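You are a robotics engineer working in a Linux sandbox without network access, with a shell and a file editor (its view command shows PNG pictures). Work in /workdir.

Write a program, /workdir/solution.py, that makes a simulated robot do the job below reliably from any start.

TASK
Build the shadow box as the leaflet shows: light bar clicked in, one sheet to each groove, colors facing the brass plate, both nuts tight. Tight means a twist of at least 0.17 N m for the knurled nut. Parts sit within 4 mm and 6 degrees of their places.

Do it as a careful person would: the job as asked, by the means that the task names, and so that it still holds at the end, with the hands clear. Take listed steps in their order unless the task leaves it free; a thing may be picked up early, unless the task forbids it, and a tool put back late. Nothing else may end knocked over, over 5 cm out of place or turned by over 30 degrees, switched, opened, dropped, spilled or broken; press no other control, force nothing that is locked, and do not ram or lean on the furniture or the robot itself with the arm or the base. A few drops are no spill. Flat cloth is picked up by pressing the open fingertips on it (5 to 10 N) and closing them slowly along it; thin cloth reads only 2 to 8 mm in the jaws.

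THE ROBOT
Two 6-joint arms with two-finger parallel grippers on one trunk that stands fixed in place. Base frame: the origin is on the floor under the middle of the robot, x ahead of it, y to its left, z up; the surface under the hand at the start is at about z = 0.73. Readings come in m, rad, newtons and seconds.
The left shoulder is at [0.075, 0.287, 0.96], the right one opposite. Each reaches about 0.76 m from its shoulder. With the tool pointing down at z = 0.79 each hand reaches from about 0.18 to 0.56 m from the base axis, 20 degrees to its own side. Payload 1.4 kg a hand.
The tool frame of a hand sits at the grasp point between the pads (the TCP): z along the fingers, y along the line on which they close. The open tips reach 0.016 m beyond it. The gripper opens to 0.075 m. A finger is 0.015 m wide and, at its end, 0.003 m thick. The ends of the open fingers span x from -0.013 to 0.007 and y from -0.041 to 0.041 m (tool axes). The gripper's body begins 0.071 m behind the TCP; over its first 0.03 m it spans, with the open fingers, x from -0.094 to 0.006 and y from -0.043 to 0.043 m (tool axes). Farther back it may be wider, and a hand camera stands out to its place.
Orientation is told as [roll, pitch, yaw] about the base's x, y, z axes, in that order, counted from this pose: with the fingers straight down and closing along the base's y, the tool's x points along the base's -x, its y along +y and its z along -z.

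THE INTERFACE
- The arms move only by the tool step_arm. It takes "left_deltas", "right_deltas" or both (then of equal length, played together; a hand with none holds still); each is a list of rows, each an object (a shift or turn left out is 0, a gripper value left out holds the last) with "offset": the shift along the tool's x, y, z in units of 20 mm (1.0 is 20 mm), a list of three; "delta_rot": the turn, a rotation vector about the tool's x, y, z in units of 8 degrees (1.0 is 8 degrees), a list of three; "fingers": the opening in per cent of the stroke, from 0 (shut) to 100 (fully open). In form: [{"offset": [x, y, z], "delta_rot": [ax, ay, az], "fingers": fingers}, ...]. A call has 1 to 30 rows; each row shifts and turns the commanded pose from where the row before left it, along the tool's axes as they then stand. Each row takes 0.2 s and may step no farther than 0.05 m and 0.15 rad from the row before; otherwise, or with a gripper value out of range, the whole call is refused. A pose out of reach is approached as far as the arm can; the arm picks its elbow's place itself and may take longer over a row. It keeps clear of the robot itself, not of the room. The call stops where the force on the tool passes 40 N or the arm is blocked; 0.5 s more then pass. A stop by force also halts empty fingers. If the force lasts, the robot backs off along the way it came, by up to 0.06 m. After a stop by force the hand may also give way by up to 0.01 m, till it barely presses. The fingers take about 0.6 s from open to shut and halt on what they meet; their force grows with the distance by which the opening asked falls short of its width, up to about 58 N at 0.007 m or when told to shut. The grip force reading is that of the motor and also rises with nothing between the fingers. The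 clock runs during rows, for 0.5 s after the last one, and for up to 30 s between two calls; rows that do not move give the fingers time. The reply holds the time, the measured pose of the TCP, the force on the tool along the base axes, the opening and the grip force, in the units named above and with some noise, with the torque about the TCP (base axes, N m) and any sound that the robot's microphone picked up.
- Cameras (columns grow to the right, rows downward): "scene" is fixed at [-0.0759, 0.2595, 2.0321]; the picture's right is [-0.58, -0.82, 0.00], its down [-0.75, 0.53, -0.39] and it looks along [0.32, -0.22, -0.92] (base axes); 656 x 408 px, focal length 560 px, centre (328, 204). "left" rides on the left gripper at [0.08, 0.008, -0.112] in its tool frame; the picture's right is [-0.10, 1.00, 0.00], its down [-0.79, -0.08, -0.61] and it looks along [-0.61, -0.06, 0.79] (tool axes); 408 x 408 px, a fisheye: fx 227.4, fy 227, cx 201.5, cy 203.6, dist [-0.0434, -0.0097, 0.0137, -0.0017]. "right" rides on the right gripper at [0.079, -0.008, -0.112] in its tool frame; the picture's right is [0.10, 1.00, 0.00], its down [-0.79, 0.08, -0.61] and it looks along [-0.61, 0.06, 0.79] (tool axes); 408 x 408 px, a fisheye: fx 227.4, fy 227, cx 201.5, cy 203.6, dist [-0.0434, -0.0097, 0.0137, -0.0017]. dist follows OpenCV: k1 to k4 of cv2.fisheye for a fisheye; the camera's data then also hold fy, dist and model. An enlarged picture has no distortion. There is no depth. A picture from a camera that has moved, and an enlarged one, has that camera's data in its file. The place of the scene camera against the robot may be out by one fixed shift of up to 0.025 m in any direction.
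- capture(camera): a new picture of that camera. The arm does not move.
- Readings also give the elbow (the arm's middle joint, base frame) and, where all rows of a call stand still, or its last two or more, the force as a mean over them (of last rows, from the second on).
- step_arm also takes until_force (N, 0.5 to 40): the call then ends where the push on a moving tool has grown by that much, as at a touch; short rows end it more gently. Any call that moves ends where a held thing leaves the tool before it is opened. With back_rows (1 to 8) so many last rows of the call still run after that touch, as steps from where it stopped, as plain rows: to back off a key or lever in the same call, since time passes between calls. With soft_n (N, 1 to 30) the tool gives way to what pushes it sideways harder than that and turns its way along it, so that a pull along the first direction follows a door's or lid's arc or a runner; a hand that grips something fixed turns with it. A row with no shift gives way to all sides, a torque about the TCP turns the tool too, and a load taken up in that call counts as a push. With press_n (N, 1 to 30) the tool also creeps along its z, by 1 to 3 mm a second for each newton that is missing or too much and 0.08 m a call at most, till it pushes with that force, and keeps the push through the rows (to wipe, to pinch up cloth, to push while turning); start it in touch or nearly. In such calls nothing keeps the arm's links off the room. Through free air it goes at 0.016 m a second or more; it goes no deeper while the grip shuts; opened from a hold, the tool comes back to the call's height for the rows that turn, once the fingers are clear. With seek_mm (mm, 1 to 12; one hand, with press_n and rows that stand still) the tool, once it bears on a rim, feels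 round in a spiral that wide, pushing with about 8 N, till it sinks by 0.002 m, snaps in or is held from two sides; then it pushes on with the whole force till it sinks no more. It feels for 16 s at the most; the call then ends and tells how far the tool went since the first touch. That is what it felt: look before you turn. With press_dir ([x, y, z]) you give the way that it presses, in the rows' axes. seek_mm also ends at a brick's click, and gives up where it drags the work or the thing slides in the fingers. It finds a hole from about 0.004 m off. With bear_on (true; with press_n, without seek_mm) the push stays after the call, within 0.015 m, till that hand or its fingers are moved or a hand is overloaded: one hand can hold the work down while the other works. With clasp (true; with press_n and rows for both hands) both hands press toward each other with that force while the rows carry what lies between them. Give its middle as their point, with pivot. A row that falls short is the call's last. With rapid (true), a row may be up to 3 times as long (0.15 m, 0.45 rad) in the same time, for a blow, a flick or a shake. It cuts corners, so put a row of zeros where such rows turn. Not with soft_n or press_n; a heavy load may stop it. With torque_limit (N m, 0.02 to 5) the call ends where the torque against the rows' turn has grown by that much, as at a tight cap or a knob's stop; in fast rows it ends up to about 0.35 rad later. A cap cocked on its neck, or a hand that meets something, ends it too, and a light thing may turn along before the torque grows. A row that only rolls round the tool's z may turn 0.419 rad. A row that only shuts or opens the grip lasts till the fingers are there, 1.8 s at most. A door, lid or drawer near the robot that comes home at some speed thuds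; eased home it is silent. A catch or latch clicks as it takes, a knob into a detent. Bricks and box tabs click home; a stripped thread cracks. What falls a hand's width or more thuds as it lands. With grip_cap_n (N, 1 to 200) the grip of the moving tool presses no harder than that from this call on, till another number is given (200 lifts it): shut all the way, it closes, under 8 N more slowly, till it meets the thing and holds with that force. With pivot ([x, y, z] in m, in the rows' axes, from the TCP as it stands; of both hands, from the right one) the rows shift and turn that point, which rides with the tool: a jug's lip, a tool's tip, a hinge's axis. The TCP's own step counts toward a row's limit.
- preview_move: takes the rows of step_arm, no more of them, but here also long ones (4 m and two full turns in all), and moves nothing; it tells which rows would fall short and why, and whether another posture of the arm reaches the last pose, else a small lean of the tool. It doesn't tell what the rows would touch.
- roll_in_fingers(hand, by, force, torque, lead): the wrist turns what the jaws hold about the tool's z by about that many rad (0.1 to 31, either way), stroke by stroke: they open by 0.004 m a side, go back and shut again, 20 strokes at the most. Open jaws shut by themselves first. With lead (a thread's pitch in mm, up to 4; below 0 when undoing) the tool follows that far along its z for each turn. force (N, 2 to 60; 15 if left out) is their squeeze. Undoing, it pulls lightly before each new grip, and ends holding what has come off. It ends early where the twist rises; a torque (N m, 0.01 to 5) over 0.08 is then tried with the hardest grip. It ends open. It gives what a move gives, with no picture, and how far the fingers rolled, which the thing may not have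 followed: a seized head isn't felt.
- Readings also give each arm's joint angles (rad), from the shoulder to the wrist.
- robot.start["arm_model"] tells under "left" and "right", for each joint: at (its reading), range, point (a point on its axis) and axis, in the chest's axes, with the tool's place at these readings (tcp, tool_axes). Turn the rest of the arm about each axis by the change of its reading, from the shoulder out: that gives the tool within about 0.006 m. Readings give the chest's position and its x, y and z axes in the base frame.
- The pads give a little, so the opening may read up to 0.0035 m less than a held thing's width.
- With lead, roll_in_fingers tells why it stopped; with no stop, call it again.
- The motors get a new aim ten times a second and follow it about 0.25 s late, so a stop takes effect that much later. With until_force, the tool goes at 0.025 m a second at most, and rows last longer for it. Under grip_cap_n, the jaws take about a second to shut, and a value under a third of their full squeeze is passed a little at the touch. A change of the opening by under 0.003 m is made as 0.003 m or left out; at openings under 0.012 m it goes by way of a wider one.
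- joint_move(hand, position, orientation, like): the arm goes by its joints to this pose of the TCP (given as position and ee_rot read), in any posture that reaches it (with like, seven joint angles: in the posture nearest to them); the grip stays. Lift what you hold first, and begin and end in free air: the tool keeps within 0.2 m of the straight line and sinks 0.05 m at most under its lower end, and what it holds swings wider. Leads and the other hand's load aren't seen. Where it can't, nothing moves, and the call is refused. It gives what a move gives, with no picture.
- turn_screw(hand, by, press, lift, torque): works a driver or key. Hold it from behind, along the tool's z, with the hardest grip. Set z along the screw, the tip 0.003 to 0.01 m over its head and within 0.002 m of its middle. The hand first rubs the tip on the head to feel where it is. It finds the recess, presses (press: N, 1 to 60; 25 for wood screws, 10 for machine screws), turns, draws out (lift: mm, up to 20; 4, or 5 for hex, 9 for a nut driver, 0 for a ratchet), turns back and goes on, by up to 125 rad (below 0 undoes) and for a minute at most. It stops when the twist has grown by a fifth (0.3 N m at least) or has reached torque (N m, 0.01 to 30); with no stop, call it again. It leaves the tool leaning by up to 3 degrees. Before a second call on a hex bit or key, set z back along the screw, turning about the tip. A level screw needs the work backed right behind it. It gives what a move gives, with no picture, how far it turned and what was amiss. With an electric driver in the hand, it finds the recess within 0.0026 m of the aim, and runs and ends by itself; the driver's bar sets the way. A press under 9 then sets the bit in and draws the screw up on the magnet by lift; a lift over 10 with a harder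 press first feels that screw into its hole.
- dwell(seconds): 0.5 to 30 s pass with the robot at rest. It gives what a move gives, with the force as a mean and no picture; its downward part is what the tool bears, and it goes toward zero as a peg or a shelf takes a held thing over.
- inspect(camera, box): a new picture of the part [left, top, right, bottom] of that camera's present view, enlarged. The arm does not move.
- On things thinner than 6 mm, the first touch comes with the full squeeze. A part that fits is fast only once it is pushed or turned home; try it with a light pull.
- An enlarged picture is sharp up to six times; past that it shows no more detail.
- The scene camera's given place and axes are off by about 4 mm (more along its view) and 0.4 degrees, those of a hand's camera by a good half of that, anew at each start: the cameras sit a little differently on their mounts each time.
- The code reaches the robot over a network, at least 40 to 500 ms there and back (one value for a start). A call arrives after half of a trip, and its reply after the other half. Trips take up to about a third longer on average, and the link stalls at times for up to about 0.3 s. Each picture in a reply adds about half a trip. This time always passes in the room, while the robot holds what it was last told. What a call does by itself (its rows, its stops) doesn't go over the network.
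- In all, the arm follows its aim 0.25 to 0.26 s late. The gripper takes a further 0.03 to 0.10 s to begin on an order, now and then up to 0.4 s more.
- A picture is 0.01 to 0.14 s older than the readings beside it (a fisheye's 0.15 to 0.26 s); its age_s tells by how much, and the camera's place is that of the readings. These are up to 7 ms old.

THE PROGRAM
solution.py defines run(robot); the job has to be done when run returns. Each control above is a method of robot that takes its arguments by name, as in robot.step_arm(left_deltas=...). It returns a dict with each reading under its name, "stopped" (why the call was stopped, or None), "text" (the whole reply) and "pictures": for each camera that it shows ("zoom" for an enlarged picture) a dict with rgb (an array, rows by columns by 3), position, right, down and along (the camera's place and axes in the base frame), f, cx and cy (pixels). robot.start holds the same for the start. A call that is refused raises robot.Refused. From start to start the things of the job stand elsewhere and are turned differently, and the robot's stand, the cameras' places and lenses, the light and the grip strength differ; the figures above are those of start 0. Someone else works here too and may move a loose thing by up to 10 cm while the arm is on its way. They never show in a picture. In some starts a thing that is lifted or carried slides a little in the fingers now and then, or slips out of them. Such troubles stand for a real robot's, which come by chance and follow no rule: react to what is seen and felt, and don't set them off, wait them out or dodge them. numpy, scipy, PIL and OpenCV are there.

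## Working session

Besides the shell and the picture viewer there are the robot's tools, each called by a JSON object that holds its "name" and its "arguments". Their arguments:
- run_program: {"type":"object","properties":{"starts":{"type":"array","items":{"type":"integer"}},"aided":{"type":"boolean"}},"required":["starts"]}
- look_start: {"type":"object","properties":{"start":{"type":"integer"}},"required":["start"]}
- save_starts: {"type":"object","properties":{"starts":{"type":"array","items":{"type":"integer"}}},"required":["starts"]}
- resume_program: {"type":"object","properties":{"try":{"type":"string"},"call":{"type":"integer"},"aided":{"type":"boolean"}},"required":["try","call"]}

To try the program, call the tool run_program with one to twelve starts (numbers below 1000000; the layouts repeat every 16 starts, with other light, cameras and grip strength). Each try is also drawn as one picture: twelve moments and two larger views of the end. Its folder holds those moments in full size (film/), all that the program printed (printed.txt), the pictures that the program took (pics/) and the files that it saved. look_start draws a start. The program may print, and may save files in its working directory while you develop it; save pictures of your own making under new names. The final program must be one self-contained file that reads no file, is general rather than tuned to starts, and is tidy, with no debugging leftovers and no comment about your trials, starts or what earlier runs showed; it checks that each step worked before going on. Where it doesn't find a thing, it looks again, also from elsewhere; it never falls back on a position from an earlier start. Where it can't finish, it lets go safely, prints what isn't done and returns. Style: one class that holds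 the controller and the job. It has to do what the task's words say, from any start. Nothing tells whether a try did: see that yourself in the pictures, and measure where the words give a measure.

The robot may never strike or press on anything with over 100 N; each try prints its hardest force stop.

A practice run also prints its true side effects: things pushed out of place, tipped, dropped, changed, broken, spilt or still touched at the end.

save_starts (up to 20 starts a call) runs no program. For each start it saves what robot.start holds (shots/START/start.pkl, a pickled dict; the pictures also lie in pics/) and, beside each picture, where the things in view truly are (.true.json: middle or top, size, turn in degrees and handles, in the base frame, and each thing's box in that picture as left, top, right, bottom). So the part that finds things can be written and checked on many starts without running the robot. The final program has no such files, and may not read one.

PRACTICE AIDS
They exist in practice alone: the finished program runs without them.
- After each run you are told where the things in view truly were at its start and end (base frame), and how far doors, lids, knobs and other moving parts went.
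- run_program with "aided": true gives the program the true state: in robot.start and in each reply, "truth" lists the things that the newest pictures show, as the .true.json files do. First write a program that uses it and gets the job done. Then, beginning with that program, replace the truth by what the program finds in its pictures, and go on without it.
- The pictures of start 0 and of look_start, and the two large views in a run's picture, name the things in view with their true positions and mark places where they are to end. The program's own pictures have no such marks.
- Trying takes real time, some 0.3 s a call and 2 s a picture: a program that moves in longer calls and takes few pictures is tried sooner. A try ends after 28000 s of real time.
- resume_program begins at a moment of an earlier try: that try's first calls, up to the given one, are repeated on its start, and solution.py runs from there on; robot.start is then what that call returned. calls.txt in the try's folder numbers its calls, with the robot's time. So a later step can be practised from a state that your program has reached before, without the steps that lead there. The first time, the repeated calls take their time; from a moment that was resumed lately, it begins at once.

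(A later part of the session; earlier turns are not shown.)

```bash
cd /workdir; ls; wc -l src/* dev/*; cat src/a_math.py src/b_shapes.py
```

```text
__pycache__
dev
pics
runs
shots
solution.py
src
start0
tmp
  158 src/a_math.py
  137 src/b_shapes.py
   92 src/c_vision.py
  265 src/d_filter.py
   73 src/e_motion.py
  145 dev/b_shapes_dims.py
    3 dev/build.sh
   28 dev/dbg.py
   36 dev/devjob.py
   29 dev/e1.py
   22 dev/e2.py
   58 dev/e3.py
   36 dev/e4.py
   22 dev/e5.py
   25 dev/e6.py
   54 dev/e7.py
   22 dev/e8.py
  111 dev/fit0.py
   13 dev/kin.py
   90 dev/lib0.py
   65 dev/off.py
 1484 total
"""Builds the shadow box with two arms and their hand cameras.

The arms' readings are several degrees off, so the program keeps a model of the scene: the
shape of every part, where it stands and how each arm errs. A Kalman filter fits that model
to the edges in each picture, and every move is aimed through it.
"""
from functools import lru_cache
from itertools import product
from types import SimpleNamespace

import cv2
import numpy as np
from scipy.spatial import ConvexHull
from scipy.spatial.transform import Rotation

MM = 0.001
DEG = np.pi / 180
X, Y, Z = np.eye(3)


# ---------------------------------------------------------------- rigid motions

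def turn(vector):
    return cv2.Rodrigues(np.asarray(vector, float))[0]


def frame(position=(0, 0, 0), rotation=None):
    pose = np.eye(4)
    pose[:3, 3] = position
    if rotation is not None:
        pose[:3, :3] = rotation
    return pose


def spot(x=0.0, y=0.0, z=0.0, yaw=0.0):
    return frame((x, y, z), turn(Z * yaw))


def spin(vector):
    return frame(rotation=turn(vector))


def inverse(pose):
    return frame(-pose[:3, :3].T @ pose[:3, 3], pose[:3, :3].T)


def carry(pose, points):
    return np.asarray(points) @ pose[:3, :3].T + pose[:3, 3]


def nudge(twist):
    return frame(twist[:3], turn(twist[3:]))


def twist_of(pose):
    return np.r_[pose[:3, 3], Rotation.from_matrix(pose[:3, :3]).as_rotvec()]


def adjoint(pose):
    """Maps a small motion in a frame's own axes to the same motion about the base origin."""
    rotation, matrix = pose[:3, :3], np.zeros((6, 6))
    matrix[:3, :3] = matrix[3:, 3:] = rotation
    matrix[:3, 3:] = np.cross(pose[:3, 3], rotation.T).T
    return matrix


def between(first, second, share):
    step = twist_of(inverse(first) @ second)
    return first @ nudge(step * share)


def lifted(pose, height):
    return spot(z=height) @ pose


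def heading(pose):
    return np.arctan2(pose[1, 0], pose[0, 0])


def wrap(angle):
    return (angle + np.pi) % (2 * np.pi) - np.pi


def unit(vectors):
    return vectors / (np.linalg.norm(vectors, axis=-1, keepdims=True) + 1e-12)


# ---------------------------------------------------------------- the arms

HANDS = {"left": 1, "right": -1}
DOWN = np.diag([-1.0, 1.0, -1.0])
SHOULDER = np.array([0.06, 0.3, 0.96])
SHOULDER_OUT, UPPER_ARM, WRIST = 0.02, 0.264, 0.074
FOREARM, ELBOW_BEND = np.hypot(0.245, 0.06), np.arctan2(0.06, 0.245)
TCP_FROM_WRIST = np.array([0.044, 0.0, 0.1663])
JOINT_LOW = np.array([-2.583, -1.536, ELBOW_BEND + 0.15, -1.536, 0.035, -2.059])
JOINT_HIGH = np.array([3.019, 2.059, 3.054, 1.536, 3.107, 2.059])
LINK_MASS = np.array([1.2, 1.0, 0.4, 0.4, 0.7])


def pointing(yaw=0.0, tilt=0.0, lean=0.0):
    """Tool axes: fingers down, tilted away from the camera's side, leant, then turned."""
    return turn(Z * yaw) @ turn(X * lean) @ turn(-Y * tilt) @ DOWN


def shoulder(hand):
    return SHOULDER * [1, HANDS[hand], 1]


def chain(hand, joints):
    """A point on each joint's axis, the axes, and the tool's pose."""
    side = HANDS[hand]
    base = turn(-Z * side * joints[0])
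    out, across = base[:, 0], base[:, 1]
    fore = joints[1] + joints[2] - ELBOW_BEND
    wrist = base @ turn(Y * (joints[1:4].sum() - np.pi))
    tool = wrist @ turn(X * side * (joints[4] - np.pi / 2)) @ turn(Z * side * joints[5]) @ DOWN
    links = [shoulder(hand), SHOULDER_OUT * out,
             UPPER_ARM * (np.sin(joints[1]) * out + np.cos(joints[1]) * Z),
             FOREARM * (np.sin(fore) * out + np.cos(fore) * Z), -WRIST * wrist[:, 2], np.zeros(3)]
    points = np.cumsum(links, axis=0)
    axes = np.array([-side * Z, across, across, across, side * wrist[:, 0], -side * tool[:, 2]])
    return points, axes, frame(points[5] + tool @ TCP_FROM_WRIST, tool)


def solve(hand, pose):
    """Joint angles for a tool pose; past full stretch the elbow's angle tells by how much."""
    side = HANDS[hand]
    centre = carry(pose, -TCP_FROM_WRIST) - shoulder(hand)
    azimuth = np.arctan2(centre[1], centre[0])
    m = turn(-Z * azimuth) @ pose[:3, :3] @ DOWN
    pitch, swing = np.arctan2(m[0, 2], m[2, 2]), -np.arcsin(np.clip(m[1, 2], -1, 1))
    out = np.hypot(centre[0], centre[1]) - SHOULDER_OUT + WRIST * np.sin(pitch)
    up = centre[2] + WRIST * np.cos(pitch)
    cosine = (out ** 2 + up ** 2 - UPPER_ARM ** 2 - FOREARM ** 2) / (2 * UPPER_ARM * FOREARM)
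    elbow = np.arccos(max(cosine, -1)) if cosine <= 1 else 1 - cosine
    lift = np.arctan2(out, up) - np.arctan2(FOREARM * np.sin(elbow),
                                            UPPER_ARM + FOREARM * np.cos(elbow))
    elbow += ELBOW_BEND
    return np.array([-side * azimuth, lift, elbow, pitch + np.pi - lift - elbow,
                     side * swing + np.pi / 2, side * np.arctan2(m[1, 0], m[1, 1])])


def joint_room(hand, pose):
    """Angle left to the nearest joint limit; below zero the pose is out of reach."""
    joints = solve(hand, pose)
    room = np.minimum(joints - JOINT_LOW, JOINT_HIGH - joints)
    room[2] /= 2
    return room.min()


def gravity_torques(points, axes, tool):
    centres = np.array([(points[1] + points[2]) / 2, (points[2] + points[3]) / 2, points[4],
                        points[4], carry(tool, [-0.04, 0, -0.1])])
    masses = 9.8 * LINK_MASS * (np.arange(1, 6) >= np.arange(6)[:, None])
    moments = masses @ centres - masses.sum(1)[:, None] * points
    return axes[:, 1] * moments[:, 0] - axes[:, 0] * moments[:, 1]



# ---------------------------------------------------------------- shapes (millimetres)

def solid(points, tone=0, edges=True):
    """A convex piece. Its tone tells if its outline is darker (-1) than what lies behind."""
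    hull = ConvexHull(np.array(points, float) * MM, qhull_options="Qt")
    piece = SimpleNamespace(hulls=[hull], edges=[])
    for face, other in enumerate(hull.neighbors if edges else []):
        for k in np.flatnonzero(other > face):
            first, second = hull.equations[face, :3], hull.equations[other[k], :3]
            if first @ second < 0.9999:
                ends = hull.points[np.delete(hull.simplices[face], k)]
                piece.edges.append([*ends.ravel(), *first, *second, first @ second > 0.85, tone])
    return piece


def block(xs, ys, zs, **kind):
    return solid(list(product(xs, ys, zs)), **kind)


def ring(x, y, z, radius, count=24):
    angles = np.arange(count) * 2 * np.pi / count
    return [(x + radius * np.cos(a), y + radius * np.sin(a), z) for a in angles]


def rod(x, y, radius, low, high, count=24, **kind):
    return solid(ring(x, y, low, radius, count) + ring(x, y, high, radius, count), **kind)


def lines(points, normal, closed=True):
    """Edges that lie in a face: the rim of a slot, the border of a print."""
    points = np.array(points, float) * MM
    pairs = list(zip(points, np.roll(points, -1, axis=0)))[:None if closed else -1]
    return SimpleNamespace(hulls=[], edges=[[*a, *b, *normal, *normal, False, 0] for a, b in pairs])


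def rectangle(xs, ys, z):
    return lines([(xs[0], ys[0], z), (xs[1], ys[0], z), (xs[1], ys[1], z), (xs[0], ys[1], z)], Z)


def skin(hulls, spacing=9 * MM):
    """Points spread over the faces of convex pieces."""
    points = []
    for a, b, c in np.vstack([hull.points[hull.simplices] for hull in hulls]):
        count = int(1.5 * np.linalg.norm([b - a, c - b, a - c], axis=1).max() / spacing) + 1
        i, j = np.triu_indices(count + 1)
        points.append(a + np.outer(j, b - a) / count + np.outer(i, c - b) / count)
    points = np.vstack(points)
    spaced = points[np.unique(np.round(points / spacing), axis=0, return_index=True)[1]]
    return np.vstack([spaced] + [hull.points[hull.vertices] for hull in hulls])


def shape(*pieces, brass=()):
    """Edges to be seen, planes that hide, boxes to keep clear of, and spots of brass colour."""
    hulls = [hull for piece in pieces for hull in piece.hulls]
    return SimpleNamespace(edges=np.array([e for piece in pieces for e in piece.edges], float),
                           planes=[np.unique(hull.equations.round(7), axis=0) for hull in hulls],
                           boxes=np.array([(hull.min_bound, hull.max_bound) for hull in hulls]),
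                           corners=np.vstack([hull.points[hull.vertices] for hull in hulls]),
                           brass=np.reshape(brass, (-1, 3)) * MM, skin=skin(hulls))


def both(size):
    return -size, size


def plinth_shape():
    pieces = [block(both(112), both(62), (0, 26), tone=-1), rectangle(both(60.4), (30.45, 39.55), 26)]
    for s in both(1):
        pieces += [rectangle((s * 71, s * 85.5), both(50.25), 26), rod(s * 99, 0, 3, 25, 167, 16)]
    return shape(*pieces)


def side_shape():
    body = block(both(7), both(50), (0, 132), tone=-1)
    body.edges = [e for e in body.edges if min(e[0], e[3]) < 0 or min(e[2], e[5]) < MM]
    teeth, grooves = [(7, -50, 132)], []
    for y in np.arange(-3, 4) * 14:
        teeth += [(7, y - 3.8, 132), (-1, y - 3.8, 132), (-1, y + 3.8, 132), (7, y + 3.8, 132)]
        wall = [(3.8, 132), (1.75, 123), (1.75, 17)]
        grooves.append(lines([(7, y - w, z) for w, z in wall] + [(7, y + w, z) for w, z in wall[::-1]],
                             X, closed=False))
    return shape(body, *grooves, lines(teeth + [(7, 50, 132)], Z, closed=False))


def bar_shape():
    places = (np.arange(8) - 3.5) * 14.3
    lamps = [rectangle((x - 2.63, x + 2.63), both(2.63), 18.2) for x in places]
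    return shape(block(both(60), both(4.3), (0, 18)), *lamps, brass=[(x, 0, 18) for x in places])


def lid_shape():
    holes = [lines(ring(x, 0, 12, 3.5, 12), Z) for x in both(99)]
    return shape(block(both(112), both(62), (0, 12), tone=-1), rod(0, 0, 11, 24, 36), *holes)


def nut_shape():
    return shape(rod(0, 0, 11.2, 4, 14), rod(0, 0, 6.5, 0, 5, 12), lines(ring(0, 0, 14, 3.3, 12), Z),
                 brass=ring(0, 0, 14, 7.5, 8))


def tray_shape(sheet_racks, side_racks=()):
    pieces = []
    for s in both(1):
        for inset in (0, 3.8):
            pieces += [lines([(s * (130 - inset), y, 12) for y in both(152)], Z, closed=False),
                       lines([(x, s * (160 - inset), 12) for x in both(122)], Z, closed=False)]
        pieces += [block((s * 130, s * 126), both(160), (0, 12), edges=False),
                   block(both(130), (s * 160, s * 156), (0, 12), edges=False)]
        pieces += [block((x - 55, x + 55), (y + s * 1.8, y + s * 8.2), (5, 24)) for x, y in sheet_racks]
        pieces += [block((x + s * 8, x + s * 14.3), (y - 35, y + 35), (5, 21)) for x, y in side_racks]
    return shape(*pieces, block(both(126), both(156), (0, 5), edges=False))


@lru_cache(maxsize=None)
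def hand_shape(gap):
    """Fingers, rails, motor and camera in the tool frame, for an opening in millimetres."""
    pieces = [block((-97, 9), both(47), (-93, -62), edges=False),
              rod(-44, 0, 30, -200, -93, 8, edges=False),
              block((-14, 72), both(13), (-127, -116), edges=False)]
    sections = [(16, -4.5, 3), (-10, -30, 8), (-32, -52, 19), (-53, -97, 31), (-68, -97, 31)]
    for s, pair in product(both(1), zip(sections, sections[1:])):
        pieces.append(solid([(x, s * (gap / 2 + y), z) for z, back, thick in pair
                             for x in (back, 7) for y in (0, thick)], edges=False))
    form = shape(*pieces, block((72, 104), both(20), (-137, -105), edges=False))
    form.planes.pop()
    return form


PAPER_RACKS = [(-38, y) for y in (-124, -62, 0, 62, 124)]
SIDE_RACKS = [(95, -75), (95, 75)]
WOOD_RACKS = [(0, 78), (0, 128)]
PLINTH, SIDE, BAR, LID, NUT = plinth_shape(), side_shape(), bar_shape(), lid_shape(), nut_shape()
SHEET = shape(block(both(76.4), both(1.2), (0, 112)))
PAPER_TRAY, WOOD_TRAY = tray_shape(PAPER_RACKS, SIDE_RACKS), tray_shape(WOOD_RACKS)
TABLE, TRAY_FLOOR = 0.73, 5 * MM
```

```bash
cd /workdir; cat src/c_vision.py src/d_filter.py
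```

```text
# ---------------------------------------------------------------- pictures

def project(picture, points):
    """Pixels of points given in the camera's frame."""
    if "dist" in picture:
        radius = np.hypot(points[..., 0], points[..., 1]) + 1e-12
        angle = np.arctan2(radius, points[..., 2])
        scale = angle * np.polyval([*picture["dist"][::-1], 1], angle ** 2) / radius
    else:
        scale = 1 / np.maximum(points[..., 2], 1e-6)
    focal = picture["f"], picture.get("fy", picture["f"])
    return points[..., :2] * scale[..., None] * focal + (picture["cx"], picture["cy"])


def in_picture(picture, pixels, border=3):
    size = np.array(picture["rgb"].shape[1::-1])
    inside = ((pixels > border) & (pixels < size - border)).all(-1)
    if "dist" in picture:
        inside &= np.linalg.norm(pixels - size / 2, axis=-1) < 0.53 * size[0]
    return inside


def pick(image, pixels):
    grid = (pixels - 0.5).astype(np.float32)
    return cv2.remap(image, grid[..., 0], grid[..., 1], cv2.INTER_LINEAR,
                     borderMode=cv2.BORDER_REPLICATE)


def screened(points, eye, planes):
    """Which points a convex piece hides from the eye."""
    start = points @ planes[:, :3].T + planes[:, 3] + 0.25 * MM
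    slope = planes[:, :3] @ eye + planes[:, 3] + 0.25 * MM - start
    share = -start / np.where(abs(slope) < 1e-12, 1e-12, slope)
    enters = np.where(slope < 0, share, 0).max(1, initial=0)
    leaves = np.where(slope >= 0, share, 1).min(1, initial=1)
    return enters < leaves


def edge_profiles(picture, marks, reach):
    """Strength (0 to 1) and slope of colour steps across each mark, at half-pixel steps."""
    steps = np.arange(-2 * reach - 1, 2 * reach + 2) / 2
    across = marks.pixels[:, None] + steps[:, None] * marks.normals[:, None]
    along = marks.normals[:, None, ::-1] * (-1.5, 1.5)
    strips = [pick(picture["smooth"], across + k * along) for k in (-1, 0, 1)]
    strip = sum(strips) / 3
    change = strip[:, 2:] - strip[:, :-2]
    slope = np.linalg.norm(change, axis=2)
    askew = np.linalg.norm(strips[2] - strips[0], axis=2)[:, 1:-1] / 3
    contrast = (slope - askew - picture["grain"]) / (strip[:, 1:-1].mean(2) + 30)
    strength = np.clip(contrast / 0.07, 0, None)
    strength = strength / (1 + strength)
    strength[change.sum(2) * marks.tones[:, None] > 0] *= 0.3
    peak = np.zeros_like(slope, bool)
    peak[:, 1:-1] = (slope[:, 1:-1] >= slope[:, 2:]) & (slope[:, 1:-1] > slope[:, :-2])
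    return strength * peak * in_picture(picture, across[:, 1:-1], 1), slope


def nearest_edges(strength, slope, spread):
    """Distance to the likeliest edge across each mark, and that edge's strength."""
    steps = (np.arange(strength.shape[1]) - strength.shape[1] // 2) / 2
    best = (strength * np.exp(-0.5 * (steps / spread) ** 2)).argmax(1).clip(1, len(steps) - 2)
    rows = np.arange(len(best))
    before, middle, after = (slope[rows, best + k] for k in (-1, 0, 1))
    shift = (before - after) / np.minimum(2 * (before - 2 * middle + after), -1e-6)
    return steps[best] + shift.clip(-0.5, 0.5) / 2, strength[rows, best]


def likeliest_shift(strength, modes, rng):
    """Anneals a swarm over the uncertain directions; modes holds pixels per sigma."""
    sizes = np.sqrt((modes ** 2).mean(0))
    swarm = rng.normal(size=(1500, len(sizes))) * 1.3
    swarm[0] = 0
    middle, rows = strength.shape[1] // 2, np.arange(len(strength)) * strength.shape[1]
    blur = max(sizes[0] / 2.5, 1.2)
    while True:
        width = int(4 * blur) + 1
        field = strength.copy()
        for k in range(1, width):
            fade = np.exp(-0.5 * (k / 2 / blur) ** 2)
            np.maximum(field[:, k:], strength[:, :-k] * fade, out=field[:, k:])
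            np.maximum(field[:, :-k], strength[:, k:] * fade, out=field[:, :-k])
        cells = (swarm @ modes.T * 2 + middle + 0.5).astype(int).clip(0, 2 * middle)
        scores = field.ravel()[cells + rows].mean(1) - 0.002 * (swarm ** 2).sum(1)
        elite = swarm[np.argsort(-scores)[:100]]
        if blur < 0.8:
            return elite[0]
        swarm = np.repeat(elite, 12, axis=0)
        swarm += rng.normal(size=swarm.shape) * np.minimum(0.5 * blur / sizes, 0.6)
        swarm[:100] = elite
        blur /= 1.3


# ---------------------------------------------------------------- the job

# An arm's errors: joint zeros, sag per N m, its base, its camera's mount, and what is left.
ZERO, SAG, BASE, MOUNT, REST = (slice(6 * k, 6 * k + 6) for k in range(5))
REST_SPREAD = np.repeat([0.7 * MM, 0.2 * DEG], 3)
ARM_SPREAD = np.r_[np.array([1, 1, 1, 2.5, 2.5, 2.5]) * DEG,
                   np.array([0.01, 0.1, 0.15, 0.6, 0.6, 0.01]) * DEG,
                   np.repeat([5 * MM, 0.6 * DEG], 3), np.repeat([2 * MM, 0.25 * DEG], 3), REST_SPREAD]
FRICTION = np.array([0.005, 0.012, 0.011, 0.007, 0.007, 0.007])


def spread(x=0.05, y=0.05, z=0.05, roll=0.02, pitch=0.02, yaw=0.02):
    """Standard deviations of a pose, from millimetres and degrees."""
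    return np.array([x * MM, y * MM, z * MM, roll * DEG, pitch * DEG, yaw * DEG])


class ShadowBoxJob:
    def __init__(self, robot):
        self.robot = robot
        self.rng = np.random.default_rng(0)
        self.parts = {}
        self.arms = {hand: SimpleNamespace(index=30 * k, errors=np.zeros(30), joints=None)
                     for k, hand in enumerate(HANDS)}
        self.covariance = np.diag(np.tile(ARM_SPREAD, 2) ** 2)
        self.note(robot.start)
        for hand, arm in self.arms.items():
            arm.lens = robot.start["pictures"].get(hand) or robot.capture(camera=hand)["pictures"][hand]
            arm.mount = inverse(arm.read) @ self.given_camera(arm.lens)
            arm.aim, arm.droop, arm.friction = arm.read, np.zeros(6), FRICTION.copy()
            arm.trust = np.tile(np.diag([0.006, 0.003]) ** 2, (6, 1, 1))

    # ------------------------------------------------------------ the model of the scene

    def note(self, reply):
        """Takes in the readings; the farther an arm has gone, the less its last sight holds."""
        self.reply = reply
        for hand, arm in self.arms.items():
            angles = Rotation.from_euler("xyz", reply[hand + "_ee_rot"]).as_matrix()
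            arm.read = frame(reply[hand + "_position"], angles @ DOWN)
            arm.gap = reply[hand + "_finger_gap"]
            arm.force = np.array(reply[hand + "_force"])
            joints = solve(hand, arm.read)
            if arm.joints is not None:
                self.fade(arm, np.exp(-0.01 - np.linalg.norm(joints - arm.joints) / 0.8))
            arm.joints = joints

    def fade(self, arm, kept):
        rest = np.arange(30)[REST] + arm.index
        arm.errors[REST] *= kept
        self.covariance[rest] *= kept
        self.covariance[:, rest] *= kept
        self.covariance[rest, rest] += REST_SPREAD ** 2 * (1 - kept ** 2)

    @staticmethod
    def given_camera(picture):
        axes = np.array([picture["right"], picture["down"], picture["along"]]).T
        return frame(picture["position"], Rotation.from_matrix(axes).as_matrix())

    def put(self, name, pose, doubt, parent=None, form=None):
        """Enters a part anew, at a pose in its parent's frame: a part, a hand or the room."""
        if name not in self.parts:
            self.parts[name] = SimpleNamespace(index=len(self.covariance), form=form)
            self.covariance = np.pad(self.covariance, (0, 6))
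        part = self.parts[name]
        part.pose, part.parent = pose, parent
        own = np.arange(6) + part.index
        self.covariance[own] = self.covariance[:, own] = 0
        self.covariance[own, own] = doubt ** 2

    def loosen(self, name, doubt):
        own = np.arange(6) + self.parts[name].index
        self.covariance[own, own] += doubt ** 2

    def true_tool(self, hand, joints):
        """Where the tool truly is at these readings, and how that follows from the errors."""
        arm, base = self.arms[hand], frame(shoulder(hand))
        torques = gravity_torques(*chain(hand, joints))
        points, axes, tool = chain(hand, joints + arm.errors[ZERO] + arm.errors[SAG] * torques)
        tool = base @ nudge(arm.errors[BASE]) @ inverse(base) @ tool @ nudge(arm.errors[REST])
        slopes = np.zeros((6, len(self.covariance)))
        own = slopes[:, arm.index:arm.index + 30]
        own[:, ZERO] = np.c_[np.cross(points, axes), axes].T
        own[:, SAG] = own[:, ZERO] * torques
        own[:, BASE], own[:, REST] = adjoint(base), adjoint(tool)
        return tool, slopes

    def locate(self, name):
        """Pose of a part or a tool in the room, with its slopes along the filter's state."""
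        if name is None:
            return np.eye(4), np.zeros((6, len(self.covariance)))
        if name in self.arms:
            return self.true_tool(name, self.arms[name].joints)
        part = self.parts[name]
        pose, slopes = self.locate(part.parent)
        pose = pose @ part.pose
        slopes[:, part.index:part.index + 6] = adjoint(pose)
        return pose, slopes

    def where(self, name):
        return self.locate(name)[0]

    def camera(self, hand):
        arm = self.arms[hand]
        pose, slopes = self.locate(hand)
        pose = pose @ arm.mount @ nudge(arm.errors[MOUNT])
        slopes[:, arm.index:arm.index + 30][:, MOUNT] = adjoint(pose)
        return pose, slopes

    def state(self):
        return ({hand: arm.errors.copy() for hand, arm in self.arms.items()},
                {name: part.pose for name, part in self.parts.items()})

    def set_state(self, state, change):
        for hand, arm in self.arms.items():
            arm.errors = state[0][hand] + change[arm.index:arm.index + 30]
        for name, part in self.parts.items():
            part.pose = state[1][name] @ nudge(change[part.index:part.index + 6])

    # ------------------------------------------------------------ seeing

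    def photo(self, hand, points=None, margin=8):
        """A picture from a hand, enlarged about these points if any are given."""
        if points is None:
            picture = self.robot.capture(camera=hand)["pictures"][hand]
        else:
            lens = self.arms[hand].lens
            pixels = project(lens, carry(inverse(self.camera(hand)[0]), points))
            size = np.array(lens["rgb"].shape[1::-1])
            pixels = pixels.clip(0.08 * size, 0.92 * size)
            middle = (pixels.min(0) + pixels.max(0)) / 2
            half = np.maximum(np.ptp(pixels, axis=0) / 2 + margin, 30)
            box = np.r_[middle - half, middle + half].clip(0.04 * size[0], 0.96 * size[0])
            picture = self.robot.inspect(camera=hand, box=[int(v) for v in box])["pictures"]["zoom"]
        return self.develop(hand, picture)

    def develop(self, hand, picture):
        smooth = cv2.GaussianBlur(picture["rgb"].astype(np.float32), (0, 0), 0.6)
        grain = np.median(np.linalg.norm(smooth[:, 1:] - smooth[:, :-1], axis=2))
        return dict(picture, hand=hand, smooth=smooth, grain=0.5 * grain + 0.3)

    def in_sight(self, points, eye):
        """Which points no part and no hand hides."""
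        seen = np.ones(len(points), bool)
        forms = {name: part.form for name, part in self.parts.items()}
        forms.update({hand: hand_shape(round(arm.gap / MM)) for hand, arm in self.arms.items()})
        for name, form in forms.items():
            back = inverse(self.where(name))
            own, own_eye = carry(back, points), carry(back, eye)
            for planes in form.planes:
                seen[seen] = ~screened(own[seen], own_eye, planes)
        return seen

    def marks_on(self, picture, names):
        """Points along the parts' edges that the picture should show."""
        camera = self.camera(picture["hand"])[0]
        found = []
        for number, name in enumerate(names):
            pose, edges = self.where(name), self.parts[name].form.edges
            to_camera = inverse(camera) @ pose
            rays = unit(inverse(to_camera)[:3, 3] - edges[:, :3])
            facing = np.c_[(edges[:, 6:9] * rays).sum(1), (edges[:, 9:12] * rays).sum(1)]
            outline = facing.prod(1) < 0
            shown = outline | (facing.min(1) > 0) & (edges[:, 12] == 0)
            ends = project(picture, carry(to_camera, edges[:, :6].reshape(-1, 2, 3)))
            lengths = np.linalg.norm(ends[:, 1] - ends[:, 0], axis=1)
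            counts = np.round(np.minimum(lengths / 5, 150) + 0.15).astype(int) * shown
            which = np.repeat(np.arange(len(edges)), counts)
            share = (np.arange(len(which)) - (np.cumsum(counts) - counts)[which] + 0.5) / counts[which]
            edges, course = edges[which], edges[which, 3:6] - edges[which, :3]
            own = edges[:, :3] + share[:, None] * course
            found.append(np.c_[carry(pose, own), own, unit(course), edges[:, 6:9] + edges[:, 9:12],
                               edges[:, 13] * outline[which], np.full(len(own), number), which, share])
        table = np.vstack(found)
        ahead = carry(inverse(camera), table[:, :3])
        table = table[in_picture(picture, project(picture, ahead)) & (ahead[:, 2] > 0.01)]
        table = table[self.in_sight(table[:, :3], camera[:3, 3])]
        return SimpleNamespace(own=table[:, 3:6], course=table[:, 6:9], outward=table[:, 9:12],
                               tone=table[:, 12], part=table[:, 13].astype(int), names=names,
                               edge=table[:, 14].astype(int), share=table[:, 15])

    def lay(self, picture, marks):
        """Lays the marks over the picture; slopes tells how the state shifts them crosswise."""
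        camera, camera_slopes = self.camera(picture["hand"])
        count = len(marks.own)
        marks.pixels, marks.normals = np.zeros((2, count, 2))
        marks.tones, marks.scales = np.zeros((2, count))
        marks.slopes = np.zeros((count, len(self.covariance)))
        for number, name in enumerate(marks.names):
            mine = marks.part == number
            pose, slopes = self.locate(name)
            points = carry(pose, marks.own[mine])
            pixels = project(picture, carry(inverse(camera), points))
            flow = np.stack([project(picture, carry(inverse(camera), points + 1e-5 * axis)) - pixels
                             for axis in np.eye(3)], axis=2) / 1e-5
            normals = unit(np.einsum("nij,nj->ni", flow, marks.course[mine] @ pose[:3, :3].T))
            normals = normals[:, ::-1] * (-1, 1)
            pull = np.einsum("ni,nij->nj", normals, flow)
            outward = (pull * (marks.outward[mine] @ pose[:3, :3].T)).sum(1)
            marks.pixels[mine], marks.normals[mine] = pixels, normals
            marks.tones[mine] = marks.tone[mine] * np.sign(outward)
            marks.scales[mine] = np.linalg.norm(pull, axis=1)
            marks.slopes[mine] = np.c_[pull, np.cross(points, pull)] @ (slopes - camera_slopes)

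    def match(self, picture, names):
        """Fits the named parts to a picture and returns the fit, without taking it over."""
        start, change = self.state(), np.zeros(len(self.covariance))
        values, vectors = np.linalg.eigh(self.covariance)
        root = vectors * np.sqrt(values.clip(0))
        fit = SimpleNamespace(start=start, change=change, covariance=self.covariance, quality=0.0,
                              count=0, surprise=0.0)
        marks = self.marks_on(picture, names)
        if len(marks.own) < 12:
            return fit
        self.lay(picture, marks)
        modes = marks.slopes @ root
        reach = int(min(3 * np.sqrt((modes ** 2).sum(1).max()) + 4, 90))
        _, sizes, ways = np.linalg.svd(modes, full_matrices=False)
        ways = ways[sizes > 0.5 * np.sqrt(len(modes))][:8]
        white = np.zeros(len(root))
        if len(ways):
            few = slice(None, None, len(modes) // 500 + 1)
            strength = edge_profiles(picture, marks, reach)[0]
            white = likeliest_shift(strength[few], modes[few] @ ways.T, self.rng) @ ways
        for number, slack in enumerate((3.0, 2.0, 1.5, 1.0, 1.0)):
            self.set_state(start, root @ white)
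            if number in (0, 2):
                marks = self.marks_on(picture, names)
            if len(marks.own) < 12:
                self.set_state(start, change)
                return fit
            self.lay(picture, marks)
            noise = np.hypot(0.35, 0.12 * MM * marks.scales)
            offsets, strength = nearest_edges(*edge_profiles(picture, marks, 7), 1.5 * slack * noise[:, None] / 0.5)
            modes, step = marks.slopes @ root, np.zeros(len(root))
            for _ in range(3):
                misses = (offsets - modes @ step) / (slack * noise)
                weights = strength / (1 + misses ** 2 / 2) ** 2 / (2.5 * noise) ** 2
                information = np.eye(len(root)) + modes.T @ (modes * weights[:, None])
                step = np.linalg.solve(information, modes.T @ (weights * offsets) - white)
            white = white + step
        misses = (offsets - modes @ step) / noise
        marks.hits = np.minimum(2 * strength, 1) * np.exp(-misses ** 2 / 4.5)
        marks.offsets, marks.strength = offsets - modes @ step, strength
        marks.targets = marks.pixels + offsets[:, None] * marks.normals
        fit.change, fit.covariance = root @ white, root @ np.linalg.solve(information, root.T)
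        fit.quality, fit.count, fit.surprise = marks.hits.mean(), len(misses), np.linalg.norm(white)
        fit.marks = marks
        self.set_state(start, change)
        return fit

    def adopt(self, fit):
        self.set_state(fit.start, fit.change)
        self.covariance = (fit.covariance + fit.covariance.T) / 2

    def see(self, picture, *names, least=0.4):
        """Updates the model from a picture if the named parts are found in it."""
        fit = self.match(picture, names)
        if fit.quality >= least:
            self.adopt(fit)
        return fit.quality >= least

    def outline(self, *names):
        return np.vstack([carry(self.where(name), self.parts[name].form.corners) for name in names])
```

```bash
cd /workdir; cat src/e_motion.py dev/devjob.py dev/dbg.py dev/off.py dev/build.sh dev/e8.py tmp/v.py
```

```text
    # ------------------------------------------------------------ moving

    def joints_for(self, hand, pose):
        """The readings at which the tool truly stands at this pose."""
        errors, base = self.arms[hand].errors, frame(shoulder(hand))
        plain = base @ inverse(base @ nudge(errors[BASE])) @ pose @ inverse(nudge(errors[REST]))
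        joints = solve(hand, plain) - errors[ZERO]
        return joints - errors[SAG] * gravity_torques(*chain(hand, joints))

    def rows_to(self, hand, aim):
        arm = self.arms[hand]
        step = twist_of(inverse(arm.aim) @ aim)
        count = int(max(np.linalg.norm(step[:3]) / 0.049, np.linalg.norm(step[3:]) / 0.148)) + 1
        arm.aim = aim
        return [{"offset": list(turn(-step[3:] * k / count) @ step[:3] / count / 0.02),
                 "delta_rot": list(step[3:] / count / (8 * DEG))} for k in range(count)]

    def play(self, hand, path, free=True, **options):
        """Passes through joint readings, one a row, and leads each joint by its friction."""
        arm, rows = self.arms[hand], []
        start = last = arm.joints
        way = ((solve(hand, arm.aim) - start - arm.droop) / arm.friction).clip(-1, 1)
        for joints in path:
            way, last = (way + (joints - last) / 0.002).clip(-1, 1), joints
            aim = (joints + arm.droop + way * arm.friction).clip(JOINT_LOW - 0.05, JOINT_HIGH - 0.005)
            rows += self.rows_to(hand, chain(hand, aim)[2])
        for k in range(0, len(rows), 30):
            self.note(self.robot.step_arm(**{hand + "_deltas": rows[k:k + 30]}, **options))
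            if self.reply["stopped"]:
                arm.aim = chain(hand, arm.joints + arm.droop)[2]
                arm.trust[:, 0, 0] += 0.008 ** 2
                return False
        if free:
            self.learn_lag(hand, way, arm.joints - start)
        return True

    def learn_lag(self, hand, way, travel):
        """Each joint that has just slid shows its droop plus or minus its friction."""
        arm = self.arms[hand]
        surprise = solve(hand, arm.aim) - arm.joints - arm.droop - way * arm.friction
        arm.trust[:, 0, 0] += 0.0005 ** 2 + 0.005 ** 2 * min(np.linalg.norm(travel), 1)
        arm.trust[:, 1, 1] += 0.0003 ** 2
        for k in np.flatnonzero(abs(way) == 1):
            slope = np.array([1, way[k]])
            gain = arm.trust[k] @ slope / (slope @ arm.trust[k] @ slope + 0.003 ** 2)
            arm.trust[k] -= np.outer(gain, slope @ arm.trust[k])
            arm.droop[k] += gain[0] * surprise[k]
            arm.friction[k] = np.clip(arm.friction[k] + gain[1] * surprise[k], 0.002, 0.03)

    def glide(self, hand, *poses, pace=0.012, **options):
        """Moves the tool along straight lines, by about pace a row."""
        path, last = [], self.where(hand)
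        for pose in poses:
            step = twist_of(inverse(last) @ pose)
            count = int(max(np.linalg.norm(step[:3]), 0.25 * np.linalg.norm(step[3:])) / pace) + 1
            path += [self.joints_for(hand, between(last, pose, (k + 1) / count)) for k in range(count)]
            last = pose
        return self.play(hand, path, **options)

    def swing(self, hand, *postures, pace=0.1):
        """Moves by the joints, starting and ending gently."""
        stops = np.array([self.arms[hand].joints, *postures])
        lengths = np.r_[0, np.cumsum(np.linalg.norm(np.diff(stops, axis=0), axis=1))]
        count = int(lengths[-1] / pace) + 3
        speeds = np.minimum(np.minimum(np.arange(count) + 1, count - np.arange(count)), 3)
        reached = np.cumsum(speeds) / speeds.sum() * lengths[-1]
        return self.play(hand, np.array([np.interp(reached, lengths, q) for q in stops.T]).T)

    def grip(self, hand, gap, **options):
        rows = [{"fingers": float(np.clip(gap / 0.075 * 100, 0, 100))}]
        self.note(self.robot.step_arm(**{hand + "_deltas": rows}, **options))
        return self.arms[hand].gap

import pickle, time, traceback
LOG = open('log.txt', 'w')
def say(*a): print(*a, file=LOG, flush=True)
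class Dev(ShadowBoxJob):
    def __init__(self, robot):
        self.records = []; self.tag = ''
        super().__init__(robot)
    def develop(self, hand, picture):
        self.records.append(dict(cam=hand, pic=dict(picture), tag=self.tag, r={k: v for k, v in self.reply.items() if k not in ('pictures', 'text')},
            state=self.snapshot()))
        return super().develop(hand, picture)
    def snapshot(self):
        return dict(mount={h: a.mount for h, a in self.arms.items()}, cov=self.covariance.astype(np.float64).copy(), errors={h: a.errors.copy() for h, a in self.arms.items()},
            parts={n: (p.index, p.pose.copy(), p.parent) for n, p in self.parts.items()})
    def save(self): pickle.dump(self.records, open('log.pkl', 'wb'))
    def goto(self, hand, pose, **k):
        q = self.joints_for(hand, pose)
        if min((q - JOINT_LOW).min(), (JOINT_HIGH - q).min()) < 0: say('UNREACHABLE', hand, show(pose), q); return False
        ok = self.swing(hand, q, **k)
        if not ok: say('STOP', self.reply['stopped'])
        return ok
    def err(self, hand, pose):
        a = self.where(hand); return np.r_[(a[:3, 3] - pose[:3, 3]) / MM, twist_of(a @ inverse(pose))[3:] / DEG]
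    def rest(self, hand): self.note(self.robot.step_arm(**{hand + '_deltas': [{}]}))
def P(p, yaw=0, tilt=0, lean=0): return frame(p, pointing(yaw * DEG, tilt * DEG, lean * DEG))
def look(j, hand, *names, least=.3, zoom=None, margin=8):
    pic = j.photo(hand, j.outline(*names) if zoom is None else zoom, margin)
    a = j.where(hand); f = j.match(pic, names)
    if f.quality >= least: j.adopt(f)
    say('look', hand, names, 'q %.2f n %d s %.1f' % (f.quality, f.count, f.surprise), show(inverse(a) @ j.where(hand)))
    return pic
def take(j, hand, name):
    pose = inverse(j.where(hand)) @ j.where(name); j.put(name, pose, spread(1.5, 1.5, 1.5, 1.5, 1.5, 1.5), parent=hand)
def leave(j, name): j.put(name, j.where(name), spread(2, 2, 2, 1, 1, 1))
def ball(p, r): return np.array(p) + np.array(list(product((-r, r), repeat=3))) * .6

np.set_printoptions(precision=2, suppress=True, linewidth=200)
def overlay(job, picture, fit=None, names=None, sc=2):
    im = cv2.resize(picture['rgb'][..., ::-1], None, fx=sc, fy=sc, interpolation=cv2.INTER_CUBIC)
    if fit is not None and hasattr(fit, 'marks'): m = fit.marks; hits = m.hits
    else:
        m = job.marks_on(picture, names); job.lay(picture, m); hits = np.ones(len(m.own))
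    for p, h in zip(m.pixels, hits):
        cv2.circle(im, (int(p[0]*sc*16-8), int(p[1]*sc*16-8)), 7*sc, (0, 255, 0) if h > .4 else (0, 0, 255), -1, cv2.LINE_AA, 4)
    return im
def sheet(ims, name, n=4):
    ims = list(ims); ims += [ims[0]*0]*(-len(ims) % n)
    cv2.imwrite(name, np.vstack([np.hstack(ims[i:i+n]) for i in range(0, len(ims), n)]))
def show(pose): 
    t = twist_of(pose); return '%s %s' % (np.round(t[:3]/MM, 1), np.round(t[3:]/DEG, 2))
def seed_truth(job, truth):
    T = {}
    for t in truth: T.setdefault(t['name'], []).append(t)
    P = lambda t: spot(*t['centre'][:2], t['foot_top_z'][0], t['yaw']*DEG)
    job.put('plinth', P(T['shadow box plinth'][0]), spread(.5, .5, yaw=.4), form=PLINTH)
    job.put('paper tray', P(T['paper-cut tray'][0]), spread(1, 1, yaw=.4), form=PAPER_TRAY)
    job.put('wood tray', P(T['woodwork tray'][0]), spread(1, 1, yaw=.4), form=WOOD_TRAY)
    for k, t in enumerate(sorted(T['grooved side'], key=lambda t: t['centre'][0])): job.put('side%d' % k, P(t), spread(1, 1, .2, .2, .5, .5), form=SIDE)
    for k, t in enumerate(T['knurled nut']): job.put('nut%d' % k, P(t), spread(1, 1, .2), form=NUT)
    job.put('lid', P(T['shadow box lid'][0]), spread(1, 1, .2, yaw=.5), form=LID)
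    job.put('bar', P(T['light bar'][0]), spread(1, 1, .2, yaw=.5), form=BAR)
    for n, t in T.items():
        if t[0]['size'][1] == .002: job.put(n.split()[0], P(t[0]), spread(1, 2, .3, 2, .1, .5), form=SHEET)
import pickle,json,time,glob,sys
exec(''.join(open(f).read() for f in sorted(glob.glob('/workdir/src/[a-y]_*.py'))+['/workdir/dev/dbg.py']))
def forms(n):
    if n=='plinth': return PLINTH
    if n.startswith('side'): return SIDE
    if n.startswith('nut'): return NUT
    if n=='lid': return LID
    if n=='bar': return BAR
    if n=='paper tray': return PAPER_TRAY
    if n=='wood tray': return WOOD_TRAY
    return SHEET
def load(run):
    L=pickle.load(open(f'/workdir/runs/{run}/log.pkl','rb'))
    s=int(run.split('start')[1])%16
    job=ShadowBoxJob(SimpleNamespace(start=pickle.load(open(f'/workdir/shots/{s}/start.pkl','rb'))))
    return job,L
def restore(job,l):
    job.note(l['r']);s=l['state'];job.covariance=s['cov'].copy()
    for h,a in job.arms.items():
        a.errors=s['errors'][h].copy()
    h=l['cam'];job.arms[h].mount=s['mount'][h] if 'mount' in s else job.arms[h].mount
    job.parts={n:SimpleNamespace(index=i,pose=p.copy(),parent=par,form=forms(n)) for n,(i,p,par) in s['parts'].items()}
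    return job.develop(h,l['pic'])
def rectify(job,pic,pose,u,v,ur,vr,o=(0,0,0),ppm=5,grid=10,g=.7):
    U,V=np.meshgrid(np.arange(ur[0],ur[1],1/ppm),np.arange(vr[0],vr[1],1/ppm))
    pts=(np.array(o)+U[...,None]*u+V[...,None]*v)*MM
    px=project(pic,carry(inverse(job.camera(pic['hand'])[0])@pose,pts))
    im=cv2.remap(pic['rgb'][...,::-1],(px[...,0]-.5).astype(np.float32),(px[...,1]-.5).astype(np.float32),cv2.INTER_CUBIC)
    im=(255*(im/255.)**g).astype(np.uint8);ov=im.copy()
    for a in np.arange(np.ceil(ur[0]/grid)*grid,ur[1],grid):
        x=int((a-ur[0])*ppm);cv2.line(ov,(x,0),(x,9999),(0,255,255));cv2.putText(im,'%g'%a,(x+1,10),0,.35,(0,0,255));cv2.putText(ov,'%g'%a,(x+1,10),0,.35,(0,0,255))
    for a in np.arange(np.ceil(vr[0]/grid)*grid,vr[1],grid):
        y=int((a-vr[0])*ppm);cv2.line(ov,(0,y),(9999,y),(0,255,255));cv2.putText(im,'%g'%a,(0,y-1),0,.35,(0,0,255));cv2.putText(ov,'%g'%a,(0,y-1),0,.35,(0,0,255))
    return cv2.addWeighted(im,.7,ov,.3,0)
def hcat(ims):
    H=max(i.shape[0] for i in ims);return np.hstack([np.pad(i,((0,H-i.shape[0]),(0,4),(0,0))) for i in ims])
def vcat(ims):
    W=max(i.shape[1] for i in ims);return np.vstack([np.pad(i,((0,4),(0,W-i.shape[1]),(0,0))) for i in ims])
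def fit_dims(items, keys, rounds=4, least=.4, extra=spread(1,1,1,.5,.5,.5)):
    """items: (job, record, name). Every picture has its own pose."""
    for it in range(rounds):
        H=np.eye(len(keys))*1e-3;g=np.zeros(len(keys));qs=[];ims=[]
        for job,l,name in items:
            p=restore(job,l);job.loosen(name,extra)
            f=job.match(p,[name]);qs.append(f.quality)
            ims.append(overlay(job,p,f if f.count else None,[name],sc=1))
            if f.quality<least: continue
            job.set_state(f.start,f.change);m=f.marks;job.lay(p,m)
            r=((m.targets-m.pixels)*m.normals).sum(1);px=m.pixels.copy();nr=m.normals.copy()
            E0=job.parts[name].form.edges;J=[]
            T=inverse(job.camera(p['hand'])[0])@job.where(name)
            for k in keys:
                D[k]+=.02;E1=forms(name).edges;D[k]-=.02
                from scipy.spatial import cKDTree
                V1=E1[:,:6].reshape(-1,3);V=V1[cKDTree(V1).query(E0[:,:6].reshape(-1,3))[1]].reshape(-1,6)[m.edge]
                own=V[:,:3]+m.share[:,None]*(V[:,3:]-V[:,:3])
                J.append(((project(p,carry(T,own))-px)*nr).sum(1)/.02)
            J=np.array(J).T;val,vec=np.linalg.eigh(job.covariance);root=vec*np.sqrt(val.clip(0))
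            A=m.slopes@root;noise=np.hypot(.35,.12*MM*m.scales);w=m.strength/(1+(r/noise/1.5)**2/2)**2/noise**2/6
            Hx=np.eye(len(root))*.2+A.T@(A*w[:,None]);K=(J*w[:,None]).T@A@np.linalg.inv(Hx)
            H+=J.T@(J*w[:,None])-K@A.T@(J*w[:,None]);g+=J.T@(w*r)-K@A.T@(w*r)
        d=np.linalg.solve(H,g).clip(-1.5,1.5)*1.3;sd=np.sqrt(np.diag(np.linalg.inv(H)))
        for k,v in zip(keys,d): D[k]+=v
        print(np.round(np.mean(qs),3),' '.join('%s=%.2f(%.2f)'%(k,D[k],s) for k,s in zip(keys,sd)))
    return ims
#!/bin/bash
# usage: dev/build.sh experiment.py  -> solution.py
cd /workdir; cat src/[a-y]_*.py dev/dbg.py dev/devjob.py "$@" > solution.py; python3 -m py_compile solution.py && echo built
def run(robot):
    j=Dev(robot)
    try: body(j)
    except Exception: traceback.print_exc()
    j.save()
def body(j):
    robot=j.robot
    for h in HANDS: j.grip(h,0)
    for h,s in HANDS.items(): j.goto(h,P([.3,.3*s,1.0],0,10))
    for h,s in HANDS.items():
        for p in(P([.28,.3*s,1.03],0,5),P([.38,.3*s,1.0],-90*s,-5),P([.33,.13*s,1.0],-70*s,10)):
            j.goto(h,p);j.rest(h);j.tag='survey';j.photo(h)
            r=robot.inspect(camera=h,box=[50,20,358,260]);j.develop(h,r['pictures']['zoom'])
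        if s>0: say(list(r.keys()),r['text'])
        j.goto(h,P([.3,.3*s,1.0],0,10))
    T={t['name']:t for t in robot.capture(camera='scene')['truth']}
    c=np.mean([t['centre'] for n,t in T.items() if 'tray' in n],0)
    j.goto('right',P([.33,-.2,1.0],25,50));j.rest('right');j.tag='leaflet';j.photo('right',np.array([[c[0]+.3,c[1]+y,z] for y in(-.2,.2) for z in(.75,.98)]))
    j.goto('right',P([.3,-.3,1.0],0,10))
    j.tag='fingers'
    for h in HANDS:
        j.grip(h,.03);j.rest(h);j.photo(h,carry(j.where(h),[[0,-.025,.016],[0,.025,-.02]]))
import pickle,sys,cv2,numpy as np
# v.py run tags(comma)|indices ncols scale
L=pickle.load(open(f'runs/{sys.argv[1]}/log.pkl','rb'))
if len(sys.argv)<3:
    import itertools
    for t,g in itertools.groupby(enumerate(L),lambda a:a[1]['tag']): g=list(g);print(t,g[0][0],g[-1][0],end='; ')
    sys.exit()
sel=[]
for w in sys.argv[2].split(','):
    if w[0].isdigit() or w[0]=='-':
        a=w.split(':');sel+=list(range(int(a[0]),int(a[-1])+1))
    else: sel+=[i for i,l in enumerate(L) if l['tag']==w]
n=int(sys.argv[3]);sc=float(sys.argv[4]);g=float(sys.argv[5]) if len(sys.argv)>5 else 1
ims=[]
for i in sel:
    im=L[i]['pic']['rgb'][...,::-1]
    im=(255*(im/255.)**g).astype(np.uint8)
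    im=cv2.resize(im,(int(408*sc),int(408*sc)),interpolation=cv2.INTER_CUBIC);cv2.putText(im,f"{i} {L[i]['tag']}",(4,16),0,.5,(0,0,255),1);ims.append(im)
ims+=[ims[0]*0]*(-len(ims)%n)
cv2.imwrite('tmp/m.png',np.vstack([np.hstack(ims[i:i+n]) for i in range(0,len(ims),n)]))
```

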